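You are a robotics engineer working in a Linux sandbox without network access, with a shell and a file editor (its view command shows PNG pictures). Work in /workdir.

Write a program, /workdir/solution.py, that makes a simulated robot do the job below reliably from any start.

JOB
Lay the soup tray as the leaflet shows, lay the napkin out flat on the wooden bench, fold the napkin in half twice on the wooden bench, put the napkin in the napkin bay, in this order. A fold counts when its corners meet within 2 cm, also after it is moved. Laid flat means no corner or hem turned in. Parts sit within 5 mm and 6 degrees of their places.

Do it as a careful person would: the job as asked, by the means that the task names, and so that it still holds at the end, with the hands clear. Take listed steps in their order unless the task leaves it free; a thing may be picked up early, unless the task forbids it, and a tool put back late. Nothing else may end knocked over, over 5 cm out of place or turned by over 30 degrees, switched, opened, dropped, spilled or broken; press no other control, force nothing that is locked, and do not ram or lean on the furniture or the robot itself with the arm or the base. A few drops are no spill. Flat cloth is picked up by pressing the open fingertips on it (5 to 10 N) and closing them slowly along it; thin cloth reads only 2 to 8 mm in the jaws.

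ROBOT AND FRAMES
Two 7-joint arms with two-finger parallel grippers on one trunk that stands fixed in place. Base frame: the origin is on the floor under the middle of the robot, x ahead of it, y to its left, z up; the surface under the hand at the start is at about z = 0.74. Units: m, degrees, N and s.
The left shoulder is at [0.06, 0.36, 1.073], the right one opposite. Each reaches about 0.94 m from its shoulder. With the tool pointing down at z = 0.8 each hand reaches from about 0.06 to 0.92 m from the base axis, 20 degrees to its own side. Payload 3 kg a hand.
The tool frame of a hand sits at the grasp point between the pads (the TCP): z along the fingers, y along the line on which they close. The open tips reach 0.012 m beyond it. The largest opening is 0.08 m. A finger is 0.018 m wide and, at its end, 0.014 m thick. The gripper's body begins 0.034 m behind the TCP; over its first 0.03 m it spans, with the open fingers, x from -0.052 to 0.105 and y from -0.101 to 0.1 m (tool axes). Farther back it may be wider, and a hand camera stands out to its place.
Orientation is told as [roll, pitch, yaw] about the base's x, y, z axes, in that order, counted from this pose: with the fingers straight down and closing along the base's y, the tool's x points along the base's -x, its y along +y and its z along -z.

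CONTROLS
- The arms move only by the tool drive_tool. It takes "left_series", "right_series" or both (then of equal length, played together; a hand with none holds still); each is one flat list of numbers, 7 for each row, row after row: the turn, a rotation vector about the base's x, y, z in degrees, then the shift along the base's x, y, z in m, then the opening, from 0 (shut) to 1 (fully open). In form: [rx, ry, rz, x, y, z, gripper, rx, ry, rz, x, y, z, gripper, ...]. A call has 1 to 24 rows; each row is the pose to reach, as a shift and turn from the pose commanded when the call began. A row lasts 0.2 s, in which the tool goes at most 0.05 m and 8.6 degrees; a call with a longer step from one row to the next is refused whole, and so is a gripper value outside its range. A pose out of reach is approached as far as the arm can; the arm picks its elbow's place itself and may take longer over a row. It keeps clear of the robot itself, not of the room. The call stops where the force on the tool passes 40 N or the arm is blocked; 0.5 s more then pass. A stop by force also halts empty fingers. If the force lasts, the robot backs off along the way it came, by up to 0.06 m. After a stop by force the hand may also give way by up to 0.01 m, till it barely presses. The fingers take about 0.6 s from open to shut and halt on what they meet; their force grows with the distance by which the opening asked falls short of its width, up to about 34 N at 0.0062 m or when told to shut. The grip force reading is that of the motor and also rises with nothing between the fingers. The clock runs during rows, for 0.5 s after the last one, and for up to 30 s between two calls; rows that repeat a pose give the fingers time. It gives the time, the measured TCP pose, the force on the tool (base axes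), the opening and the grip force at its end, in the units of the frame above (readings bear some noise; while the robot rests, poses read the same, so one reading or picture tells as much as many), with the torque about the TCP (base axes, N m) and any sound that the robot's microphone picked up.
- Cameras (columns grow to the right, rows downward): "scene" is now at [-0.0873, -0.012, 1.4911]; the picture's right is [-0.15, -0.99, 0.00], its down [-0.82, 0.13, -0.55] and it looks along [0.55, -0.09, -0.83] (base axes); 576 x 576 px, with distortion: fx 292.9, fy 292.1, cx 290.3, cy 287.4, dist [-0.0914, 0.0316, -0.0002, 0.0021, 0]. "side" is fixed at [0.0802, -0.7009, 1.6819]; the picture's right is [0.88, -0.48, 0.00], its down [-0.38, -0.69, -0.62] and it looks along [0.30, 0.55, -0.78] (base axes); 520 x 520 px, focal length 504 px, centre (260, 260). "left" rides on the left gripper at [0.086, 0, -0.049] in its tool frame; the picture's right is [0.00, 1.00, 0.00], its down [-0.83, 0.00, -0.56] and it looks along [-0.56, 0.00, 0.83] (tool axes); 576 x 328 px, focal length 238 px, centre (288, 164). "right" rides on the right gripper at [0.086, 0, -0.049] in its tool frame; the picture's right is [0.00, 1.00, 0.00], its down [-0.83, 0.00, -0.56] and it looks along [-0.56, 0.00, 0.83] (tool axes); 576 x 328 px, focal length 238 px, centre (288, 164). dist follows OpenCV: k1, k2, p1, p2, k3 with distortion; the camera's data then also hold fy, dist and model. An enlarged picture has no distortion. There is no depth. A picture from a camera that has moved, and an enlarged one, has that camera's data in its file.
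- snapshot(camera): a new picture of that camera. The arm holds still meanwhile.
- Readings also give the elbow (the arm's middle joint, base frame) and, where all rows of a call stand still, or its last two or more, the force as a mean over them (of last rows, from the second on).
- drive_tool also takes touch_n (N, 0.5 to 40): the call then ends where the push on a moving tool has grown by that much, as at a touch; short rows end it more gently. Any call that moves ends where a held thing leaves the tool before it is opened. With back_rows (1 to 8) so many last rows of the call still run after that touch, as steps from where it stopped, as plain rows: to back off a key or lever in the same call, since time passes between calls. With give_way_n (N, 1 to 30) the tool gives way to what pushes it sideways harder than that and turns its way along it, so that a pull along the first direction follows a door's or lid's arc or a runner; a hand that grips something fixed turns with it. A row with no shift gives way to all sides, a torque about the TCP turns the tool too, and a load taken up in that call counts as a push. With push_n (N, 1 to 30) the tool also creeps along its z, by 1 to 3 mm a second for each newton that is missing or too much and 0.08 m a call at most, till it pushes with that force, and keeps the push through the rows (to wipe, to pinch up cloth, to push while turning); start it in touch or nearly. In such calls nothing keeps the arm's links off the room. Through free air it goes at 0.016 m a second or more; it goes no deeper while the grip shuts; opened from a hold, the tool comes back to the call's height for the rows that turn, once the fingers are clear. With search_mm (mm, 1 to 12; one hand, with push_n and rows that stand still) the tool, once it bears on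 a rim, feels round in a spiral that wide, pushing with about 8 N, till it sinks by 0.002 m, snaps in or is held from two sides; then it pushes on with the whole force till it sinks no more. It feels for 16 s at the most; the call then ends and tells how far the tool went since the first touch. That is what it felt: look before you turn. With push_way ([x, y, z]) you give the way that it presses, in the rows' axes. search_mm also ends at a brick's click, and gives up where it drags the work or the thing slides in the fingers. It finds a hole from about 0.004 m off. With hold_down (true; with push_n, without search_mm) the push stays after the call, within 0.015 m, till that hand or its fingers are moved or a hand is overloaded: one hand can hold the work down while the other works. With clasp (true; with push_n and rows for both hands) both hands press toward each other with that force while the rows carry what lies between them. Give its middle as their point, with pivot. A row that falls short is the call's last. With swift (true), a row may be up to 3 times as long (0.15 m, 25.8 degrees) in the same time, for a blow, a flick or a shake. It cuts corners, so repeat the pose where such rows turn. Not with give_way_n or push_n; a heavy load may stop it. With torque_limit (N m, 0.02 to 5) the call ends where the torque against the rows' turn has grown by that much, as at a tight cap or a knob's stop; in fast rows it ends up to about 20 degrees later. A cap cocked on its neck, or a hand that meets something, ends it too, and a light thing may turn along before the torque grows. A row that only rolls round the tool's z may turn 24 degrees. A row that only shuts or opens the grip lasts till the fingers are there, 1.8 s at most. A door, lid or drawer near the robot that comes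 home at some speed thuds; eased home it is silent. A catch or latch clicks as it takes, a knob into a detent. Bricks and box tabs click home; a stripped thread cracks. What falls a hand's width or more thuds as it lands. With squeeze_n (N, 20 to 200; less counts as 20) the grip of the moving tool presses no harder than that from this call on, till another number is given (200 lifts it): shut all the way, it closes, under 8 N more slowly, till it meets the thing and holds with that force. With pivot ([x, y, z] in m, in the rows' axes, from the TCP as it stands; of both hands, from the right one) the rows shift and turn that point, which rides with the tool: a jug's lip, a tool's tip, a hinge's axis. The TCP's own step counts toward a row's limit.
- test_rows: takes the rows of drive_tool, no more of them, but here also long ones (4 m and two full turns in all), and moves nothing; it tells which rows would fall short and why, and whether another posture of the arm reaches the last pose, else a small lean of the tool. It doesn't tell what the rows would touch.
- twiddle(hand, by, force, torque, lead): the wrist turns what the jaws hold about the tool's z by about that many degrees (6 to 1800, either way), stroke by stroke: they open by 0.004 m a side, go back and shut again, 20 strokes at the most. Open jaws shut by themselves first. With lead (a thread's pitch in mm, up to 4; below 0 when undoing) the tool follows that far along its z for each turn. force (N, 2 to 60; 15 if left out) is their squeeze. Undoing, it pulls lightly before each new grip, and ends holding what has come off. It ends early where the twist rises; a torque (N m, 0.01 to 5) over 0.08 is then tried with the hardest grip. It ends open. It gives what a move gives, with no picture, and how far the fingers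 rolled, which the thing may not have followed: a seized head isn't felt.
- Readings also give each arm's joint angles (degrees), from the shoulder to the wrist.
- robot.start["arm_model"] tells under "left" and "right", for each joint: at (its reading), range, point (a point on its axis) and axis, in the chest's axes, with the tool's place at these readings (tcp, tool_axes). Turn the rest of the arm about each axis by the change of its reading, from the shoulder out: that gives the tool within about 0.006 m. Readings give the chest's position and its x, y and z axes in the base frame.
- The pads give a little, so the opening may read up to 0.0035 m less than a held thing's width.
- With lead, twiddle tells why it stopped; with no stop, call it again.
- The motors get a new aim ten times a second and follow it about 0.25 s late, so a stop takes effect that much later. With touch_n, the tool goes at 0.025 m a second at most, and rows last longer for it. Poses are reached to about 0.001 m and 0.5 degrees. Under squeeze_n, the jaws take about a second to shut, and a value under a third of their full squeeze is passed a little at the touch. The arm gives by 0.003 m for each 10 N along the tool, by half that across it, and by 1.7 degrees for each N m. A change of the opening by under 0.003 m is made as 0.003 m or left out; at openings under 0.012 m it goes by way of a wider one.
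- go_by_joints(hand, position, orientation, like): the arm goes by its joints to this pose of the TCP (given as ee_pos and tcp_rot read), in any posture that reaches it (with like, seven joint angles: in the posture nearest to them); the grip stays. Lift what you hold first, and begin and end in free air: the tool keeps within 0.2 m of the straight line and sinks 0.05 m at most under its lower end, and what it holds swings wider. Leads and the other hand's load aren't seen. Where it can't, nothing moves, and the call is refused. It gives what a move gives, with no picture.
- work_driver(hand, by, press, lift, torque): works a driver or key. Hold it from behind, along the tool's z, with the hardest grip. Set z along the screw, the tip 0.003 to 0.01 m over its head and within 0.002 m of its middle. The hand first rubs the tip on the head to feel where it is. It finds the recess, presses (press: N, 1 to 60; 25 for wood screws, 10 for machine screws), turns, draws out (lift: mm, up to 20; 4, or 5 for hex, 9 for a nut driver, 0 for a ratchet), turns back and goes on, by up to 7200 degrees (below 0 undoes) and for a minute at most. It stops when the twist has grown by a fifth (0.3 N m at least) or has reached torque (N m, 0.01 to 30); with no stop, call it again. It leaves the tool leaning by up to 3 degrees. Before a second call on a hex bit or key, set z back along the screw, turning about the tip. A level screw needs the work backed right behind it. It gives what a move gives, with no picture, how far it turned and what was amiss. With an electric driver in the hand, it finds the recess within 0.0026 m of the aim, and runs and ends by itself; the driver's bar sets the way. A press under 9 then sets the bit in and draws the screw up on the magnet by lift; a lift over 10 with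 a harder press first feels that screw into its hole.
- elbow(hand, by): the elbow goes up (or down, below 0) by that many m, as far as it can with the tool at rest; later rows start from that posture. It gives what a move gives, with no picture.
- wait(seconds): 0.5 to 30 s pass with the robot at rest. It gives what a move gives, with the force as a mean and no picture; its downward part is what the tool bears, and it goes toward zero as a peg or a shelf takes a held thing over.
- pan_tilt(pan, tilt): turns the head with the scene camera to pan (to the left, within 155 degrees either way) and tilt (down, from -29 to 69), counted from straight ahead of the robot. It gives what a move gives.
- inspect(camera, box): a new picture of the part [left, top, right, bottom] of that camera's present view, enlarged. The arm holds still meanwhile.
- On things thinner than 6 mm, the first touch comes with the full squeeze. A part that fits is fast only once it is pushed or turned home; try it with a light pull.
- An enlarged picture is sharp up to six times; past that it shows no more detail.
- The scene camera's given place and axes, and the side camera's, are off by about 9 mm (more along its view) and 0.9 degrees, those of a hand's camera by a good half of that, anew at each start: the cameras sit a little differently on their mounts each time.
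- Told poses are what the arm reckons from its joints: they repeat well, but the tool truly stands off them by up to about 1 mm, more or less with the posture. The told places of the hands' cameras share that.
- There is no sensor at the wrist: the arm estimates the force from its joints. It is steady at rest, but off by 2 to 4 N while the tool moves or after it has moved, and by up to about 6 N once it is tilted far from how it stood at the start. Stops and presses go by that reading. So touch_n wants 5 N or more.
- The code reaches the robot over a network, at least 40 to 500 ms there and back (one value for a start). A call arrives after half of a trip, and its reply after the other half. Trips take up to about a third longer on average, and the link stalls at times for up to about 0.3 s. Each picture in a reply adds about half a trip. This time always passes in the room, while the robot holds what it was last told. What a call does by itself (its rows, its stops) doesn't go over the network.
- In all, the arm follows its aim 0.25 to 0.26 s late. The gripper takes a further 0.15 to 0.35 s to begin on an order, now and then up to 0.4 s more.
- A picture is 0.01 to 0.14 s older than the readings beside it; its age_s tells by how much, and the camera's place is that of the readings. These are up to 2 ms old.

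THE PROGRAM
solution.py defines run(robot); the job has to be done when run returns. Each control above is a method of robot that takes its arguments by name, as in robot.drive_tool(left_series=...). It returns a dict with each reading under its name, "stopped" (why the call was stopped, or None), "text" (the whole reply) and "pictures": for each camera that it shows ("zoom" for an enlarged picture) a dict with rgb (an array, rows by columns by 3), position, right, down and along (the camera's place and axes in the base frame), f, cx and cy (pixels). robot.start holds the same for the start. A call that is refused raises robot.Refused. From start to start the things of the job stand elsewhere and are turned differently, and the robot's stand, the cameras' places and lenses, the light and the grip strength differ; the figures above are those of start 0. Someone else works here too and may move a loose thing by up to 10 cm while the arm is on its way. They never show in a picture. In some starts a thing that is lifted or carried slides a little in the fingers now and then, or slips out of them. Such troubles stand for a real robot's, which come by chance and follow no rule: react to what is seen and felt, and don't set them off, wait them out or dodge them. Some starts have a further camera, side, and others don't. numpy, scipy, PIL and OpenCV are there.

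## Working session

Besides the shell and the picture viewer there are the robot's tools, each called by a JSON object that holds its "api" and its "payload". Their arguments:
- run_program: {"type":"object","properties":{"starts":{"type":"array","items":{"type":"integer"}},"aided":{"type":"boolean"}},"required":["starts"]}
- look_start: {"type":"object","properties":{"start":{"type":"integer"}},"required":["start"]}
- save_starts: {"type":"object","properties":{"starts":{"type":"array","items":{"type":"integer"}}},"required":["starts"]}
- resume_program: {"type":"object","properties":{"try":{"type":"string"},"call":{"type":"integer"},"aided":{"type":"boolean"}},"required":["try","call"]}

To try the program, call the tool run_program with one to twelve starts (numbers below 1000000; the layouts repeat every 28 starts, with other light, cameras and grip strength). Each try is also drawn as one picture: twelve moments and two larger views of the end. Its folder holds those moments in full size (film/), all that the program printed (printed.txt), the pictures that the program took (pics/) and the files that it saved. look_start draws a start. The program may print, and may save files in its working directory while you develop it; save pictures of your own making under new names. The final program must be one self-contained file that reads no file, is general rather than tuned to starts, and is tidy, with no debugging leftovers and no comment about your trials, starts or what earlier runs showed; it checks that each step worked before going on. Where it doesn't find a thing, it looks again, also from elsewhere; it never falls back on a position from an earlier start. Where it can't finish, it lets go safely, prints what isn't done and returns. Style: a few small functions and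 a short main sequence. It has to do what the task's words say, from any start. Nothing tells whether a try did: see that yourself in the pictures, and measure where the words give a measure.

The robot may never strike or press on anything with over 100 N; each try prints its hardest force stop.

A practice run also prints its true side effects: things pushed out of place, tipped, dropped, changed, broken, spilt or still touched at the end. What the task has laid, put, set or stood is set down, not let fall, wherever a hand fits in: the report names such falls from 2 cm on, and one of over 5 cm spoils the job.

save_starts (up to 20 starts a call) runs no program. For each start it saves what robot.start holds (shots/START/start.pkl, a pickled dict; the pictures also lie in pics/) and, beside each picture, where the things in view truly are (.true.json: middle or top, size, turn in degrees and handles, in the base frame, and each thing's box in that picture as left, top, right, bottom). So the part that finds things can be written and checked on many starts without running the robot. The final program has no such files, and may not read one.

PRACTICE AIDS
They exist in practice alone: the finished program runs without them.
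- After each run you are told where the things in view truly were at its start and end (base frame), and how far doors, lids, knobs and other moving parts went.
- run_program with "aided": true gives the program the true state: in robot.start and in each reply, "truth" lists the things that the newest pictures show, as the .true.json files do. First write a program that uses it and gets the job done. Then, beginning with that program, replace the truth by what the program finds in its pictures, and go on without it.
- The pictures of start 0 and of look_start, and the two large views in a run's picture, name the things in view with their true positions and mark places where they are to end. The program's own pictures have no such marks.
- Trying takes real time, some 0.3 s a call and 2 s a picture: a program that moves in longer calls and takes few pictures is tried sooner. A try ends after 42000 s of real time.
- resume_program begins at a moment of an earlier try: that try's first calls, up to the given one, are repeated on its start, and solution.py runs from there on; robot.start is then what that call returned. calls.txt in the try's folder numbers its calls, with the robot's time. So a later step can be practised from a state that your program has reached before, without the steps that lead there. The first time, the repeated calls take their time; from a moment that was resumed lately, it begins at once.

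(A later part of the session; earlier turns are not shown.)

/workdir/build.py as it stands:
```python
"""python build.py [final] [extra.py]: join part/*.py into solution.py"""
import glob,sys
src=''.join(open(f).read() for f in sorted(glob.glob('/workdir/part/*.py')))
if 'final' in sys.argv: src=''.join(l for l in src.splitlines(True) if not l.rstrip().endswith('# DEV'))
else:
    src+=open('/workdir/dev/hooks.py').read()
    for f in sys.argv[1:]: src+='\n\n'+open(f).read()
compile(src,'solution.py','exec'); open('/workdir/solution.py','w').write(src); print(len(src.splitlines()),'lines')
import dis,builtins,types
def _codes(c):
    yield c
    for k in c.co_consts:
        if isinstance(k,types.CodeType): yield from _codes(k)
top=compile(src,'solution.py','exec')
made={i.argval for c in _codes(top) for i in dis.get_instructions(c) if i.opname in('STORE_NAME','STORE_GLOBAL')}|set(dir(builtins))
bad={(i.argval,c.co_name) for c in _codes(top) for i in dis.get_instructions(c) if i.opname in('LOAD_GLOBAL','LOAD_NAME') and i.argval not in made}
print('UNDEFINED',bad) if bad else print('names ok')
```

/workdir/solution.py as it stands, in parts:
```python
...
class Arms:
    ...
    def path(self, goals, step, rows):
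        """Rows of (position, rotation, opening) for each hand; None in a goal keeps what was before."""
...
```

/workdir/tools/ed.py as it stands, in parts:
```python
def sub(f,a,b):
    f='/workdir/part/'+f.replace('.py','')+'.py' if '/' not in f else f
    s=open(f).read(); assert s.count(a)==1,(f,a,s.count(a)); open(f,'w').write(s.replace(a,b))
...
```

View /workdir/runs/110_start33/m.png

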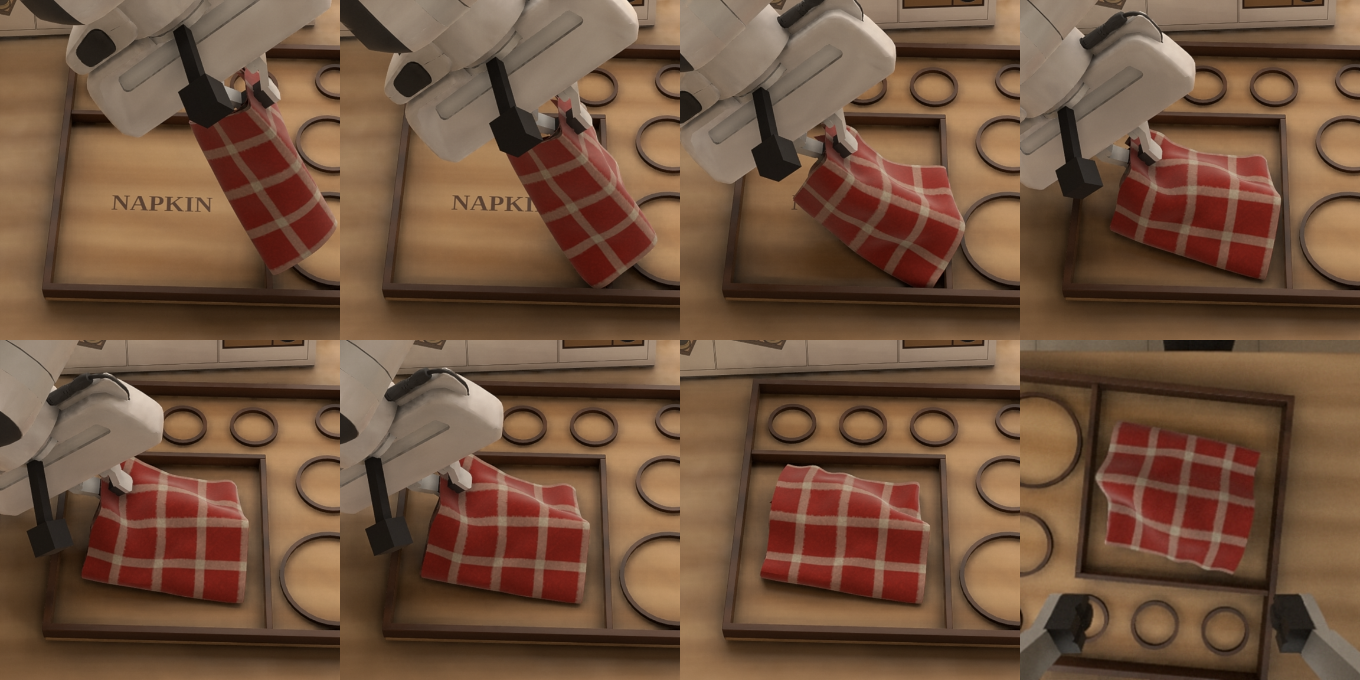

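```bash
cd /workdir && wc -l part/*.py && cat part/85_folding.py
```

```text
    69 part/10_basics.py
    98 part/20_views.py
   164 part/25_arms.py
   126 part/30_tray.py
    93 part/40_ware.py
   162 part/45_find.py
   238 part/50_bench.py
   228 part/60_laying.py
   128 part/70_napkin.py
   317 part/80_holding.py
   290 part/82_spreading.py
   199 part/85_folding.py
    39 part/90_main.py
  2151 total


# ---------------------------------------------------------------- folding the napkin

# A folded napkin is taken by its faces where it juts out over the bench's left edge, ASIDE from its corners.
JUT, ASIDE = 0.025, 0.066
# The way of the fold from hanging free to lying: how far it is from its end, how high, and how far the hands lean.
DRAPE = [(0.215, 0.165, 38), (0.195, 0.137, 38), (0.15, 0.124, 38), (0.11, 0.095, 38), (0.07, 0.06, 38), (0.04, 0.035, 38), (0, 0.035, 38)]


def drape(end):
    return [end.poses(PLEAT + FOOT - back, z, tilt) for back, z, tilt in DRAPE]


def plan_fold(bench, corners, last):
    """The middle line by which the flat napkin is best taken, rather the one that halves the hem held last, and where it is to end."""
    def cost(end):
        middle = end.middle - SIDE / 4 * towards(end.way)
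        is_clear = is_free(bench, relief, on_tray([*middle, end.way], box((-0.09, -0.155, 0), (0.085, 0.155, 0), 0.03)), 0.008)
        sliding, way = effort(relief, {"left": fingertips(middle + 0.08 * towards(end.line), 0.014, tool(0))}), drape(end)
        leaning = max(abs(rotation[2, 0]) for poses in way for _, rotation in poses.values())
        return (max(awkwardness(relief, poses) for poses in way) + crossing(end, PLEAT + FOOT) / 2 + sliding + 20 * leaning
                + abs(end.line - 90) / 4 + 8 * (bench.left - middle[1]) + 100 * (not is_clear))

    relief, holds = bench.relief(), creases(corners)
    hold = min(holds, key=lambda hold: hold_effort(relief, hold) + (6 * (towards(hold.line) @ towards(last.line)) ** 2 if last else 0))
    ends = [Hold((x, bench.left - y), line, side, hold.half) for x in np.arange(0.51, 0.68, 0.02) for y in np.arange(0.17, 0.33, 0.03)
            for line in (70, 80, 90) for side in (-1, 1)]
    end = min(ends, key=cost)
    note("fold 1", str(hold), hold_effort(relief, hold), str(end), cost(end), "last", str(last))  # DEV
    return next(other for other in holds if other.side == end.side and abs(other.line - hold.line) < 1), end


def fold_once(bench, sheet, last):
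    """Lift the flat napkin by its middle line and lay it down with both halves together.

    Returns the strip and the way that its open edge faces.
    """
    arms, (hold, end) = bench.arms, plan_fold(bench, sheet.corners(90), last)
    hover(bench, hold.astride(0.045), GAPE)
    hold = take(arms, hold, np.zeros(2))
    end = hold.to(end.middle, end.line)
    carry(arms, hold, end, PLEAT + FOOT - DRAPE[0][0], *DRAPE[0][1:])
    stopped = arms.go(*drape(end)[1:], step=0.02, hold=1)
    note_cloth(arms, "draped")  # DEV
    require(not stopped and holding(arms) == list(HANDS), "the napkin could not be laid down folded")
    let_slip(bench, {hand: position - 0.03 * rotation[:, 2] for hand, (position, rotation) in drape(end)[-1].items()})
    strip = look_at_napkin(bench, end.middle - SIDE / 4 * towards(end.way), 0.3)
    note("strip", sides_of(strip.corners(end.line)), strip.share)  # DEV
    note_fold(1)  # DEV
    require(np.all(abs(sides_of(strip.corners(end.line)) - [SIDE, SIDE / 2, SIDE, SIDE / 2]) < 0.014), "the first fold is not even")
    return strip, end.way + 180


def slide(bench, start, end, spin):
    """Press the open left fingertips on the napkin and draw it along, turning it by spin."""
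    arms = bench.arms
    hover(bench, {"left": fingertips(start, 0.014, tool(-spin / 2))}, 0.05)
    press(arms, ["left"])
    z = arms.pose("left")[0][2]
    arms.go({"left": (at(end, z), tool(spin / 2))}, rows=int(max(distance(start, end) / 0.012, abs(spin) / 4)) + 1, hold=2, push_n=7)
    withdraw(bench)


def bring_to_edge(bench, sheet, way):
    """Slide the napkin till its side that faces way juts out. Returns its corners, those of that side first and as if level."""
    corners = sheet.corners(way + 90)
    lengths = sides_of(corners)[[3, 1], None]
    nearest, farthest = np.interp(bench.left, (0.54, 0.69), (0.53, 0.44)), np.interp(bench.left, (0.59, 0.69), (0.6, 0.48))
    for _ in range(6):
        along = unit((corners[:2] - corners[:1:-1]).sum(0))
        corners[:2] = corners[:1:-1] + lengths * along
        front, spin = corners[:2].mean(0), (270 - heading(along)) % 360 - 180
        note("edge", front[1] - bench.left, spin, corners)  # DEV
        if abs(front[1] - bench.left - JUT) < 0.005 and abs(spin) < 7 and front[0] < farthest + 0.02:
            return corners
        start = front - 0.07 * along
        end = np.array([np.clip(start[0], nearest, farthest), bench.left + JUT - 0.07])
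        slide(bench, start, end, spin)
        corners = look_at_napkin(bench, end + [0, 0.07 - lengths.mean() / 2], 0.2 + lengths.mean() / 2.3).corners(180)
    raise Unfinished("the napkin could not be brought to the bench's edge")


def take_by_faces(bench, corners, side, aside):
    """Grip the drooping side from below and above, near its far (side 1) or near corner. Returns where the fingertips are."""
    arms, along = bench.arms, unit((corners[:2] - corners[:1:-1]).sum(0))
    way, xy = heading(along), corners[int(side < 0)] + side * aside * unit(corners[1] - corners[0])
    xy += along * (bench.left + 0.0025 - xy[1]) / along[1]

    def jaws(out, z, opening):
        return {"left": (*fingertips(xy + (out - opening / 4) * along, z + 0.433 * opening, tool(way - 90), way, 60), opening)}

    bench.travel("left", *jaws(0.08, 0.07, 0.07)["left"])
    stopped = (arms.go(jaws(0.06, -0.028, 0.07), jaws(0.003, -0.028, 0.07), step=0.03, hold=1)
               or arms.go(jaws(0.001, -0.002, 0.04), jaws(0, 0, 0.008), rows=4))
    if not stopped:
        arms.shut(["left"])
    note_snap(arms, "face", None, ["left"])  # DEV
    if stopped or holding(arms) != ["left"]:
        arms.go({"left": (None, None, 0.07)}, rows=3, hold=1)
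        arms.go({"left": (arms.pose("left")[0] + at(0.06 * along, 0),)}, jaws(0.08, 0.07, 0.07), step=0.02)
        raise Unfinished("the fingers missed the napkin")
    return xy


def let_slip(bench, away):
    """Open the fingers wide under the napkin's edge and draw each hand away to its position."""
    bench.arms.go({hand: (None, None, GAPE) for hand in away}, rows=4, hold=2)
    note_cloth(bench.arms, "open")  # DEV
    bench.arms.go({hand: (position,) for hand, position in away.items()}, step=0.012, hold=1)
    withdraw(bench)


def fold_again(bench, strip, side):
    """Take the strip's left end by its faces and roll it over onto its right end."""
    arms, corners = bench.arms, bring_to_edge(bench, strip, 90)
    start, back = take_by_faces(bench, corners, side, ASIDE), unit((corners[:1:-1] - corners[:2]).sum(0))
    way, end = heading(back), 2 * (corners.mean(0) - start) @ back - 0.01
    arc = [fingertips(start + run * back, z, tool(way + 90), way, tilt) for run, z, tilt in (
        (0.01, 0.02, -56), (0.04, 0.05, -25), (0.09, 0.075, 10), (0.14, 0.08, 35), (end - 0.035, 0.07, 40), (end - 0.007, 0.055, 40),
        (end, 0.035, 40))]
    note("arc", bench.relief().crowding(hand_points(GAPE) @ arc[-1][1].T + arc[-1][0]))  # DEV
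    stopped = arms.go(*({"left": pose} for pose in arc), step=0.02, hold=1)
    note_snap(arms, "turned", None, ["left"])  # DEV
    require(not stopped and holding(arms) == ["left"], "the napkin could not be turned over")
    let_slip(bench, {"left": arc[-1][0] - 0.03 * arc[-1][1][:, 2]})
    quarter = look_at_napkin(bench, corners.mean(0) + SIDE / 4 * back, 0.26)
    note("quarter", sides_of(quarter.corners(90)), quarter.share)  # DEV
    note_fold(2)  # DEV
    require(np.all(abs(sides_of(quarter.corners(90)) - SIDE / 2) < 0.017), "the second fold is not even")
    return quarter


def plan_bay(bench, hang, aside):
    """The poses that lay the napkin into the bay, same side up, and leave it; it hangs so far below the fingers, so far to one side."""
    def poses(way, tilt):
        end = on_tray(bench.tray, BAY) + (hang - SIDE / 4 - 0.01) * towards(way) + 0.75 * aside * towards(way - 90)
        steps = [(-hang - 0.008, 0.27), (-hang - 0.008, hang + 0.02), (-hang, hang - 0.002), (-hang / 2 + 0.012, hang / 2 + 0.022),
                 (0, 0.025 + max(tilt, 0) / 2000), (0.045, 0.055)]
        return [fingertips(end + run * towards(way), z + FLOOR - BENCH, tool(way - 90), way, tilt) for run, z in steps]

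    def cost(option):
        way = poses(*option)
        strained = max(strain("left", *pose) for pose in way[1:])
        crowding = max(relief.crowding(hand_points(GAPE) @ rotation.T + position) for position, rotation in way[2:])
        return crowding + 1.5 * strained ** 2 + 40 * max(strained - 0.9, 0) + (40 - option[1]) / 8

    relief = bench.relief()
    options = list(itertools.product(bench.tray[2] + np.arange(0, 360, 90), (40, 33, 26, 18, 10, 0, -12)))
    note("bay", min(options, key=cost), min(map(cost, options)))  # DEV
    return poses(*min(options, key=cost))


def put_in_bay(bench, quarter, side):
    """Take the folded napkin by its faces next to its corners, and lay it into the bay."""
    arms, corners = bench.arms, bring_to_edge(bench, quarter, 90 - 90 * side)
    bench.follow_tray("left", bench.view("left", bench.tray, 0.34, heading(at(bench.tray, 0) - SHOULDER["left"]), 10))
    start = take_by_faces(bench, corners, side, 0.045)
    way = heading((corners[:2] - corners[:1:-1]).sum(0))
    poses = plan_bay(bench, (start - corners[2:].mean(0)) @ towards(way), (start - corners.mean(0)) @ towards(way - 90))
    lift = [fingertips(start - back * towards(way), z, tool(way - 90), way, tilt) for back, z, tilt in ((0.005, 0.03, 50), (0.08, 0.12, 15), (0.12, 0.27, 0))]
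    arms.go(*({"left": pose} for pose in lift), step=0.025)
    bench.travel("left", *eased("left", *poses[0]))
    note_cloth(arms, "over bay")  # DEV
    stopped = arms.go({"left": poses[1]}, step=0.035, hold=3) or arms.go(*({"left": pose} for pose in poses[2:-1]), step=0.015, hold=1)
    note_snap(arms, "in bay", None, ["left"])  # DEV
    require(not stopped and holding(arms) == ["left"], "the napkin could not be carried")
    let_slip(bench, {"left": poses[-1][0]})


def check_bay(bench):
    """See that the napkin lies folded within its bay."""
    sheet = look_at_napkin(bench, on_tray(bench.tray, BAY), 0.26)
    corners, reach = sheet.corners(bench.tray[2]), abs(in_tray(bench.tray, sheet.outline) - BAY).max()
    note("laid", sides_of(corners), reach)  # DEV
    note_fold(3)  # DEV
    note_quarter(bench, corners)  # DEV
    require(reach < 0.11 and 0.1 < sides_of(corners).min() and sides_of(corners).max() < 0.185, "the napkin did not come to lie well in its bay")


def serve_napkin(bench):
    """Spread, fold and put away the napkin; whatever does not come out well is begun anew."""
    squares, near = survey(bench), (0.8, bench.left - 0.2)
    bench.travel("right", *STANDBY)
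    for _ in range(6):
        sheet, last = spread(bench, squares, near)
        note_fold(0)  # DEV
        try:
            strip, way = fold_once(bench, sheet, last)
            side = np.sign(towards(way)[0])
            bench.rest("right")
            put_in_bay(bench, fold_again(bench, strip, side), side)
            check_bay(bench)
            return bench.rest("left")
        except Unfinished as trouble:
            note("TROUBLE", trouble)  # DEV
            withdraw(bench)
            near = sheet.middle
    raise Unfinished("the napkin could not be folded evenly")
```

```bash
cd /workdir && cat part/82_spreading.py
```

```text
# ---------------------------------------------------------------- spreading the napkin

# A corner bends about CREASE from its tip. The way of the fingers that unbend it: how far in from there, and how high.
CREASE = 0.0134
LEAF = [(0, 0.045), (0, 0.0025), (0.008, 0.029), (0.05, 0.06), (0.1, 0.04), (0.11, 0.016)]


def sides_of(corners):
    return np.linalg.norm(np.roll(corners, -1, 0) - corners, axis=1)


def flaws(sheet):
    """The worst flaw of the nearly flat napkin's outline, where 1 is the limit."""
    corners, hems = sheet.corners(90), sheet.hems()
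    apart = np.linalg.norm(corners[:, None] - sheet.outline, axis=2)
    tucked = 1 - uniform_filter1d(np.where(apart.min(0) > 0.035, hems, 1), 12, mode="wrap").min()
    notch = (((np.roll(sheet.outline, 7, 0) + np.roll(sheet.outline, -7, 0)) / 2 - sheet.outline) * -sheet.inward).sum(1).max()
    note("flat?", sheet.share, sides_of(corners), apart.min(1), hems.mean(), tucked, notch)  # DEV
    return max((1.02 - sheet.share) / 0.04, (SIDE - sides_of(corners).min()) / 0.013, apart.min(1).max() / 0.013,
               tucked / 0.55, notch / 0.0062, (1 - hems.mean()) / 0.1)


def look_at_corner(bench, xy, out):
    """The tip that the corner here should have and how far it falls short of that, as seen from a little outside."""
    def cost(option):
        span, spin = option
        return awkwardness(relief, {"left": viewpoint(target, span, yaw, 18, spin)}) + 20 * span - 0.2 * towards(yaw + spin + 30)[0]

    relief, target, yaw = bench.relief(), at(xy - 0.02 * out, BENCH), heading(-out)
    span, spin = min(itertools.product((0.24, 0.3, 0.36, 0.44), range(0, 360, 20)), key=cost)
    sheet = Sheet(bench.view("left", target, span, yaw, 18, spin=spin).without(bench.pieces), xy, BENCH + 0.001)
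    tip, gap = sheet.enlarged(bench.arms, target[:2], 0.07).bluntness(xy, out)
    note_ear(sheet.view, xy, tip, gap, out)  # DEV
    return tip, gap


def unbend(bench, tip, out):
    """Take a corner that stands up between the fingers and turn a leaf of the napkin over by it, which bends it the other way."""
    def leaf(hand, yaw, lean):
        return [{hand: fingertips(tip - (CREASE + run) * out, z + 0.00016 * abs(lean), tool(heading(out) + yaw, lean))} for run, z in LEAF]

    def cost(option):
        return max(awkwardness(relief, poses) for poses in leaf(*option)) + abs(option[2]) / 8 + 3 * (option[0] == "right")

    arms, relief = bench.arms, bench.relief()
    option = min(itertools.product(HANDS, (90, 270), (0, -10, 10, -20, 20)), key=cost)
    note("unbend", tip, option, cost(option))  # DEV
    require(cost(option) < 14, "the napkin's corner is out of reach")
    hand, (above, down, *way) = option[0], leaf(*option)
    if hand == "right":
        bench.rest("left")
    hover(bench, above, 0.028)
    require(not arms.go(down, step=0.01, hold=1), "the hand cannot get to the napkin")
    arms.go({hand: (None, None, 0.008)}, rows=5)
    arms.shut([hand])
    note_cloth(arms, "ear shut")  # DEV
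    require(holding(arms), "the napkin's corner is turned under")
    arms.go(*way, step=0.015, hold=2)
    arms.go(*way[::-1], step=0.015, hold=1)
    arms.go({hand: (None, None, 0.03)}, rows=3, hold=1)
    withdraw(bench)


def mend_corner(bench, xy, out, limit):
    """Unbend this corner if it falls short by more than limit. Returns whether it is seen to lie flat."""
    try:
        for tries_left in (2, 1, 0):
            tip, gap = look_at_corner(bench, xy, out)
            if gap < limit or gap > 0.017 or not tries_left:
                return gap < limit
            unbend(bench, tip, out)
    except Unfinished as trouble:
        note("TROUBLE", trouble)  # DEV
        withdraw(bench)
        return False


def dog_ears(bench, sheet, limit):
    """The corners of the nearly flat napkin that cannot be brought to lie flat."""
    corners = sheet.corners(90)
    return [xy for xy in corners if not mend_corner(bench, xy, unit(xy - corners.mean(0)), limit)]


def snug(sheet, hold):
    """The hold, moved across its line till each hand is at the edge of the cloth."""
    depths, inward = np.arange(-0.012, 0.03, 0.001), -towards(hold.way)
    left, right = (xy + depths[sheet.sample(sheet.mask, xy + depths[:, None] * inward).argmax()] * inward for xy in hold.ends.values())
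    return Hold((left + right) / 2, hold.line + (heading(left - right) - hold.line + 180) % 360 - 180, hold.side, distance(left, right) / 2)


def choose_hold(bench, sheet, ease, failed, lays, ears):
    """The best hold on one hem: wide, at corners, and rather not on the hem that these last lays were made by or at a dog-ear.

    Returns it and the ways, counted from its line, that the corners in it face; or None.
    """
    relief, points, count = bench.relief(), sheet.outline.copy(), len(sheet.outline)
    is_tip = np.zeros(count, bool)
    for k, point in sheet.tips().items():
        points[np.arange(k - 2, k + 3) % count], is_tip[np.arange(k - 2, k + 3) % count] = point, True
    first, steps = (index.ravel() for index in np.mgrid[0:count, 36:min(count // 2, 82) + 1])
    final = (first + steps) % count
    a, b = points[first], points[final]
    chords, along = np.linalg.norm(b - a, axis=1), unit(b - a)
    inward = along[:, ::-1] * [-1, 1]
    sums = np.cumsum(np.tile(np.maximum(sheet.hems(), 0.65 * sheet.grain()), 2))
    score = ramp((sums[first + steps - 5] - sums[first + 5]) / (steps - 10), 0.35, 0.9)
    score *= (0.004 * steps < 1.04 * chords) & (chords < 1.03 * SIDE)
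    for end, index, way in ((a, first, 1), (b, final, -1)):
        score *= (unit(points[(index + 6 * way) % count] - end) * way * along).sum(1) > 0.93
        for depth in (0.012, PLEAT + FOOT + 0.008):
            score *= sheet.sample(sheet.mask, end + 0.008 * way * along + depth * inward) > 0
    is_whole = is_tip[first] & is_tip[final] & (abs(chords - SIDE) < 0.018)
    score = np.maximum(score, 0.7 * is_whole * (sheet.share > 0.85))
    score *= chords + 0.07 * is_tip[first] * (is_tip[final] | (along @ towards(68) > 0)) + 0.07 * is_tip[final] + 0.2 * is_whole
    if lays:
        score *= np.where(inward @ towards(lays[-1].way) < -0.8, np.where(is_whole, 0.8, 0.55) ** len(lays), 1)
    for xy in ears:
        score *= np.where(np.minimum(*np.linalg.norm([a - xy, b - xy], axis=2)) < 0.05, 0.5, 1)
    for hold in failed:
        score *= (np.linalg.norm((a + b) / 2 - hold.middle, axis=1) > 0.025) | (abs(chords / 2 - INSET - hold.half) > 0.02)
    best, seen = (0.04, None), set()
    for k in np.argsort(-score)[:np.count_nonzero(score)]:
        if score[k] > best[0] and (key := (first[k] // 3, final[k] // 3)) not in seen:
            seen.add(key)
            hold = Hold.between(a[k], b[k], INSET)
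            cost = hold_effort(relief, hold)
            value = score[k] * ease[hold.side, hold.half > 0.12] * (1 - cost / 28)
            if value > best[0] and cost < 20 and is_free(bench, relief, np.array([a[k], b[k]]), 0.005):
                best = value, (snug(sheet, hold), [90 + 90 * side * hold.side for side, index in ((-1, first[k]), (1, final[k])) if is_tip[index]])
    note("choice", best[0], best[1] and (str(best[1][0]), best[1][1], hold_effort(relief, best[1][0])), is_tip.sum() // 5)  # DEV
    return best[1]


def lay_crowding(relief, end):
    """How near the hands come to other things, the left wrist to its shoulder and the arms to each other, in a lay at this end."""
    steps = [*SLOPE[2:], (-0.03, 0.04, -34), *LANDING, (0.01, 0.008, 0, FULLY_OPEN)]
    crowding = max(relief.crowding(hand_points(step[3] if step[3:] else 0) @ rotation.T + position)
                   for step in steps for position, rotation in end.poses(*step).values())
    crowding += 4 * ramp(end.half, 0.12, 0.08) * ramp(end.line, 50, 20)
    return crowding + 60 * max(0.345 - off_left_shoulder(*end.poses(*SLOPE[-1])["left"]), 0)


def plan_lay(relief, squares, hold, corners):
    """The cost and place of the best lay by this hold: one that leaves the hem wanted next, that at a held corner, within reach."""
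    options, wide, best = [], hold.half > 0.12, (np.inf, None)
    shifts = [(np.cos(np.radians(corners[0])), 0), (0, 5), (-1, 8)] if len(corners) == 1 else [(0, 0), (-1, 3)]
    for hems in squares:
        for way, (cost, hem, halving) in hems.items():
            folding = min(halving, hems[(way + 90) % 360][2] + 6)
            beside = min(hems[round(hem.line + a) % 360][0] for a in corners or (0, 180))
            opposite = min(hems[(way + 180) % 360][0], 22)
            later = 0.5 * opposite + 0.5 * min(folding, 20) if wide else 0.2 * opposite + 0.5 * min(beside, 22)
            for shift, extra in shifts[:1 if wide else 3] if hem.side == hold.side and cost < 25 else ():
                end = hold.within(hem, shift)
                options.append((hold_effort(relief, end) + hang_effort(end, -SWEEP) + later + extra, (hem, shift)))
    for cost, place in sorted(options, key=lambda option: option[0]):
        if cost < best[0] and (crowding := max(lay_crowding(relief, end.within(*place)) for end in (hold, widest(hold)))) < 20:
            best = min(best, (cost + 2 * crowding, place), key=lambda option: option[0])
    note("ends", [(best[1] and str(hold.within(*best[1])), best[0])])  # DEV
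    return best


def ease_of_lays(relief, squares):
    """How well, from 0 to 1, the napkin can be laid by a hem on either side of it, held narrowly or at full width."""
    return {(side, half > 0.12): ramp(plan_lay(relief, squares, Hold((0, 0), 90, side, half), [])[0], 75, 20)
            for side in (-1, 1) for half in (0.09, 0.139)}


def lay_by_two(bench, squares, hold, corners, over):
    """Lift the napkin by its hem and draw it out on the bench, with over on its other face. Returns where that hem lies now."""
    arms, (cost, place) = bench.arms, plan_lay(bench.relief(), squares, hold.reversed() if over else hold, corners)
    require(cost < 70, "there is no room on the bench for the napkin")
    if len(corners) == 2 and hold.half > 0.125:
        hover(bench, hold.wider(-0.025).astride(0.08), GAPE)
        hold = aim_at_corners(bench, hold)
    else:
        hover(bench, hold.astride(0.045), GAPE)
    hold = take(arms, hold, towards(hold.way))
    hold = hold.reversed() if over else hold
    carry(arms, hold, hold.within(*place), -AMIDST, HANG)
    end = draw_taut(arms, hold.within(*place), -AMIDST).within(*place)
    shake(arms, end, -AMIDST)
    require(not arms.go(end.poses(-SWEEP, HANG), step=0.03, hold=2), "the napkin could not be carried")
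    note_cloth(arms, "settled")  # DEV
    arms.go(*(end.poses(*step) for step in SLOPE), step=0.035)
    require(has_brought(arms, end.poses(*SLOPE[-1]), 0.025), "the napkin could not be drawn out")
    set_down(arms, end)
    return end


def kite_pose(head, way, back, z):
    """The left hand's pose so far back from where it lays the napkin's head."""
    return fingertips(head - back * towards(way), z, tool(way % 180 - 90))


def plan_kite(bench):
    """The place and the way to which one hand best draws the napkin, so that both can then take a hem beside its head."""
    def cost(kite):
        head, way = kite
        right, left = head - 0.28 * towards(way + np.array([20, -20])).T
        hems = [min(hold_effort(relief, hem), 20) for hem in (Hold.between(right, head, 0.03), Hold.between(head, left, 0.03))]
        at_head, at_tail = (effort(relief, {"left": kite_pose(head, way, back, 0.01)}) for back in (0, 0.33))
        hanging = stretch("left", *eased("left", *kite_pose(head, way, 0.41, 0.41)))
        return sum(hems) + 2 * at_head + min(at_tail, 20) / 2 + 10 * hanging ** 2 + 6 * (way > 180)

    relief, shape = bench.relief(), np.array([(0.03, 0), (-0.12, 0.06), (-0.12, -0.06), (-0.25, 0.11), (-0.25, -0.11), (-0.33, -0.08), (-0.39, 0)])
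    kites = [(np.array([x, bench.left - y]), way) for x in np.arange(0.47, 0.8, 0.03) for y in np.arange(0.05, 0.5, 0.03)
             for way in (*range(30, 101, 10), *range(220, 281, 10))]
    kites = [(head, way) for head, way in kites if is_free(bench, relief, on_tray([*head, way], shape), 0.01)]
    require(kites, "there is no room on the bench for the napkin")
    note("kite", min(kites, key=cost), min(map(cost, kites)))  # DEV
    return min(kites, key=cost)


def choose_pinch(bench, sheet, shunned):
    """The left hand's pose for a pinch at a corner of the cloth, or else at its edge, but on the tray in its middle."""
    def cost(option):
        xy, extra, (position, rotation) = option
        return (effort(relief, {"left": (position - 0.008 * UP, rotation)}) + extra - 10 * distance(xy, sheet.middle)
                + sum(8 * ramp(distance(xy, place), 0.16, 0.04) for place in shunned))

    relief, tips, options = bench.relief(), sheet.tips(), []
    places = [(sheet.outline[k] + 0.028 * sheet.inward[k], 4 * (k not in tips)) for k in [*tips, *range(0, len(sheet.outline), 6)]]
    if bench.is_on_tray(sheet.middle):
        places = [(sheet.middle + 0.02 * towards(a), 0) for a in range(0, 360, 45)]
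    for xy, extra in places:
        if sheet.sample(sheet.mask, xy + 0.012 * towards(np.arange(0, 360, 60)).T).all() and xy[0] > bench.front + 0.03 and xy[1] < bench.left - 0.03:
            z, bearing = 0.016 + 0.008 * bench.is_on_tray(xy), heading(xy - SHOULDER["left"][:2])
            options += [(xy, extra + abs(lean) / 20, fingertips(xy, z, tool(bearing + yaw, lean)))
                        for yaw, lean in ((0, 0), (-60, 0), (-120, 0), (60, 0), (0, -12), (0, -20), (0, 14), (0, 26), (-170, 20), (-170, 30))]
    require(options, "the napkin lies where it cannot be picked up")
    note("by one", min(map(cost, options)), min(options, key=cost)[:2])  # DEV
    return min(options, key=cost)[2]


def lay_by_one(bench, pose, head, way):
    """Lift the napkin with the left hand and draw it out along way, up to the place for its head."""
    arms, length = bench.arms, 0.39
    hover(bench, {"left": pose}, 0.04)
    pinch(arms, ["left"], np.zeros(2))
    middle = head - length / 2 * towards(way)
    lift = [(pose[0] + (length + 0.03 if bench.is_on_tray(pose[0]) else 0.1) * UP, pose[1]),
            (at(pose[0][:2] + 0.3 * (middle - pose[0][:2]), BENCH + length + 0.05), pose[1])]
    slope = [kite_pose(head, way, z, z) for z in (length + 0.02, 0.3, 0.2, 0.1, 0.008)]
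    stopped = arms.go(*({"left": eased("left", *step)} for step in lift + slope[:1]), step=0.04, hold=2)
    require(not stopped and not arms.go(*({"left": eased("left", *step)} for step in slope[1:]), step=0.04), "the napkin could not be carried")
    press(arms, ["left"])
    work_fingers(arms, ["left"], 0.04, np.zeros(2))


def spread(bench, squares, near):
    """Lay the napkin out again and again, each time by a longer stretch of hem, till it lies flat.

    A corner that keeps turning under is brought to the top by turning the napkin over.
    Returns the napkin and the hold on the hem that was laid last, if any.
    """
    (head, way), ease = plan_kite(bench), ease_of_lays(bench.relief(), squares)
    holds, shunned, lays, most, stalled, eared = [], [], [], 0, 0, False
    for tries in range(80):
        sheet, ears, lenience = look_at_napkin(bench, near), [], 0.4 * ramp(tries, 14, 30)
        if sheet.share > 0.95:
            ears, sheet = dog_ears(bench, sheet, 0.007 + lenience / 200), look_at_napkin(bench, sheet.middle)
        if sheet.share > 0.95 and flaws(sheet) < 1 + lenience and not ears:
            if min(hold_effort(bench.relief(), hold) for hold in creases(sheet.corners(90))) < 14:
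                return sheet, lays[-1] if lays else None
        require(_D["sim"] < _D.get("limit", 1e9), "out of practice time")  # DEV
        most, stalled = (sheet.share, 0) if sheet.share > most + 0.05 else (most, stalled + (not holds))
        over = bool(ears and eared) and len(holds) < 3
        eases = {(-side if over else side, wide): value for (side, wide), value in ease.items()}
        choice = choose_hold(bench, sheet, eases, holds[:-2], lays, ears) if stalled < (10 if sheet.share > 0.8 else 4) else None
        try:
            if choice:
                holds.append(choice[0])
                note("OVER", over, eared)  # DEV
                end = lay_by_two(bench, squares, *choice, over)
                lays = lays + [end] if lays and towards(choice[0].way) @ towards(lays[-1].way) > 0.8 else [end]
                holds, shunned, near = [], [], end.middle - SIDE / 2 * towards(end.way)
                eared, most = (False, 0) if over else (eared or bool(ears), most)
            else:
                pose = choose_pinch(bench, sheet, shunned)
                shunned.append(pose[0])
                lay_by_one(bench, pose, head, way)
                holds, shunned, lays, near, most, eared = [], [head], [], head - 0.16 * towards(way), 0, False
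        except Unfinished as trouble:
            note("TROUBLE", trouble)  # DEV
            near = sheet.middle
        withdraw(bench)
    raise Unfinished("the napkin could not be laid flat")
```

```bash
cd /workdir && python - <<'E'
import sys; sys.path.insert(0,'/workdir/tools')
from ed import *
sub('85_folding','''        (0.01, 0.02, -56), (0.04, 0.05, -25), (0.09, 0.075, 10), (0.14, 0.08, 35), (end - 0.035, 0.07, 40), (end - 0.007, 0.055, 40),
        (end, 0.035, 40))]''','''        (0.01, 0.02, -56), (0.04, 0.04, -25), (0.09, 0.045, -10), (0.14, 0.04, -5), (end - 0.04, 0.03, 0), (end - 0.01, 0.02, 5),
        (end, 0.018, 15), (end, 0.022, 25))]''')
E
python build.py final && wc solution.py && grep -c "note" solution.py; cat part/90_main.py
```

```text
2090 lines
names ok
  2090  14529 112194 solution.py
2


# ---------------------------------------------------------------- the job

def look_round(bench):
    """Find the tray with each hand's camera, the bench's edges, the leaflet and the tableware."""
    bench.rest("right")
    bench.find_tray("left")
    bench.find_edges()
    bench.rest("left")
    bench.find_tray("right")
    bench.find_leaflet()
    bench.find_pieces(WARE)


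def stand_clear(bench):
    """Set down whatever is still held and take both hands away."""
    arms = bench.arms
    if bench.held:
        descend(arms, "right", at(arms.pose("right")[0], BENCH + 0.012), arms.pose("right")[1])
        let_go(arms, min(WIDTHS[bench.held.kind] + 0.009, FULLY_OPEN))
        bench.held = None
    for step in (withdraw, lambda bench: bench.rest("right"), lambda bench: bench.rest("left")):
        with contextlib.suppress(Unfinished):
            step(bench)


def run(robot):
    bench = Bench(Arms(robot))
    steps = [(look_round, "find the things"), (lay_tray, "lay the tray"),
             (serve_napkin, "lay the napkin flat, fold it twice and put it in its bay"), (check_tray, "check the tray once more")]
    try:
        while steps:
            steps[0][0](bench)
            note_step(bench, steps[0][1])  # DEV
            steps.pop(0)
    except (Unfinished, robot.Refused) as trouble:
        print(f"Stopped, because {trouble}. Not done:", "; ".join(name for _, name in steps))
    stand_clear(bench)
```

{"api": "run_program", "payload": {"starts": [56]}}

```text
start 56: the program ran to its end; ended at 1018 s after 513 calls; force stops 0; side effects: none; picture: runs/111_start56/film.png
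truly, at the start (base frame, m): soup tray middle [0.437, -0.113, 0.751], turned 179.0 degrees; straw bowl stand middle [0.308, -0.379, 0.762], turned -90.0 degrees; clay soup bowl middle [0.312, -0.507, 0.781], turned -90.0 degrees; soup bowl lid middle [0.423, -0.463, 0.771], turned -90.0 degrees; sauce dish middle [0.555, -0.424, 0.767], turned -90.0 degrees; sauce dish middle [0.555, -0.514, 0.767], turned -90.0 degrees; sauce dish middle [0.459, -0.584, 0.762], turned 88.0 degrees; cork coaster middle [0.414, -0.359, 0.757], turned -90.0 degrees; red clay tumbler middle [0.498, -0.358, 0.786], turned -90.0 degrees; salt shaker middle [0.662, -0.369, 0.769], turned -43.0 degrees; napkin middle [0.795, 0.341, 0.754], its own corners [[0.754, 0.313, 0.741], [0.715, 0.381, 0.741], [0.785, 0.447, 0.75], [0.878, 0.253, 0.741]], 35% lying open; wooden bench top [0.63, -0.1, 0.74], turned -90.0 degrees; napkin bay top [0.499, -0.066, 0.746], turned 179.0 degrees; tray leaflet middle [0.782, -0.052, 0.873], turned -92.0 degrees; table ware board middle [0.42, -0.445, 0.745], turned -90.0 degrees
truly, at the end (base frame, m): soup tray middle [0.437, -0.113, 0.751], turned 179.0 degrees; straw bowl stand middle [0.337, -0.03, 0.758], turned -102.0 degrees; clay soup bowl middle [0.335, -0.03, 0.782], turned -44.0 degrees; soup bowl lid middle [0.335, -0.029, 0.827], turned -23.0 degrees; sauce dish middle [0.556, -0.213, 0.763], turned -18.0 degrees; sauce dish middle [0.481, -0.212, 0.763], turned -78.0 degrees; sauce dish middle [0.407, -0.212, 0.763], turned 47.0 degrees; cork coaster middle [0.331, -0.14, 0.753], turned -24.0 degrees; red clay tumbler middle [0.33, -0.139, 0.792], turned -47.0 degrees; salt shaker middle [0.319, -0.221, 0.775], turned -56.0 degrees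; napkin middle [0.498, -0.063, 0.753], its own corners [[0.555, 0.019, 0.748], [0.556, 0.018, 0.748], [0.556, 0.015, 0.749], [0.553, 0.019, 0.747]], 23% lying open; wooden bench top [0.63, -0.1, 0.74], turned -90.0 degrees; napkin bay top [0.499, -0.066, 0.746], turned 179.0 degrees; table ware board middle [0.42, -0.445, 0.745], turned -90.0 degrees; yellow t-shirt middle [0.769, -0.635, 0.775], its own corners (two of the hem, then the upper outer ends) [[0.688, -0.63, 0.742], [0.764, -0.612, 0.741], [0.785, -0.733, 0.741], [0.708, -0.562, 0.743]], the middle of its top edge [0.861, -0.687, 0.742], 17% lying open
```

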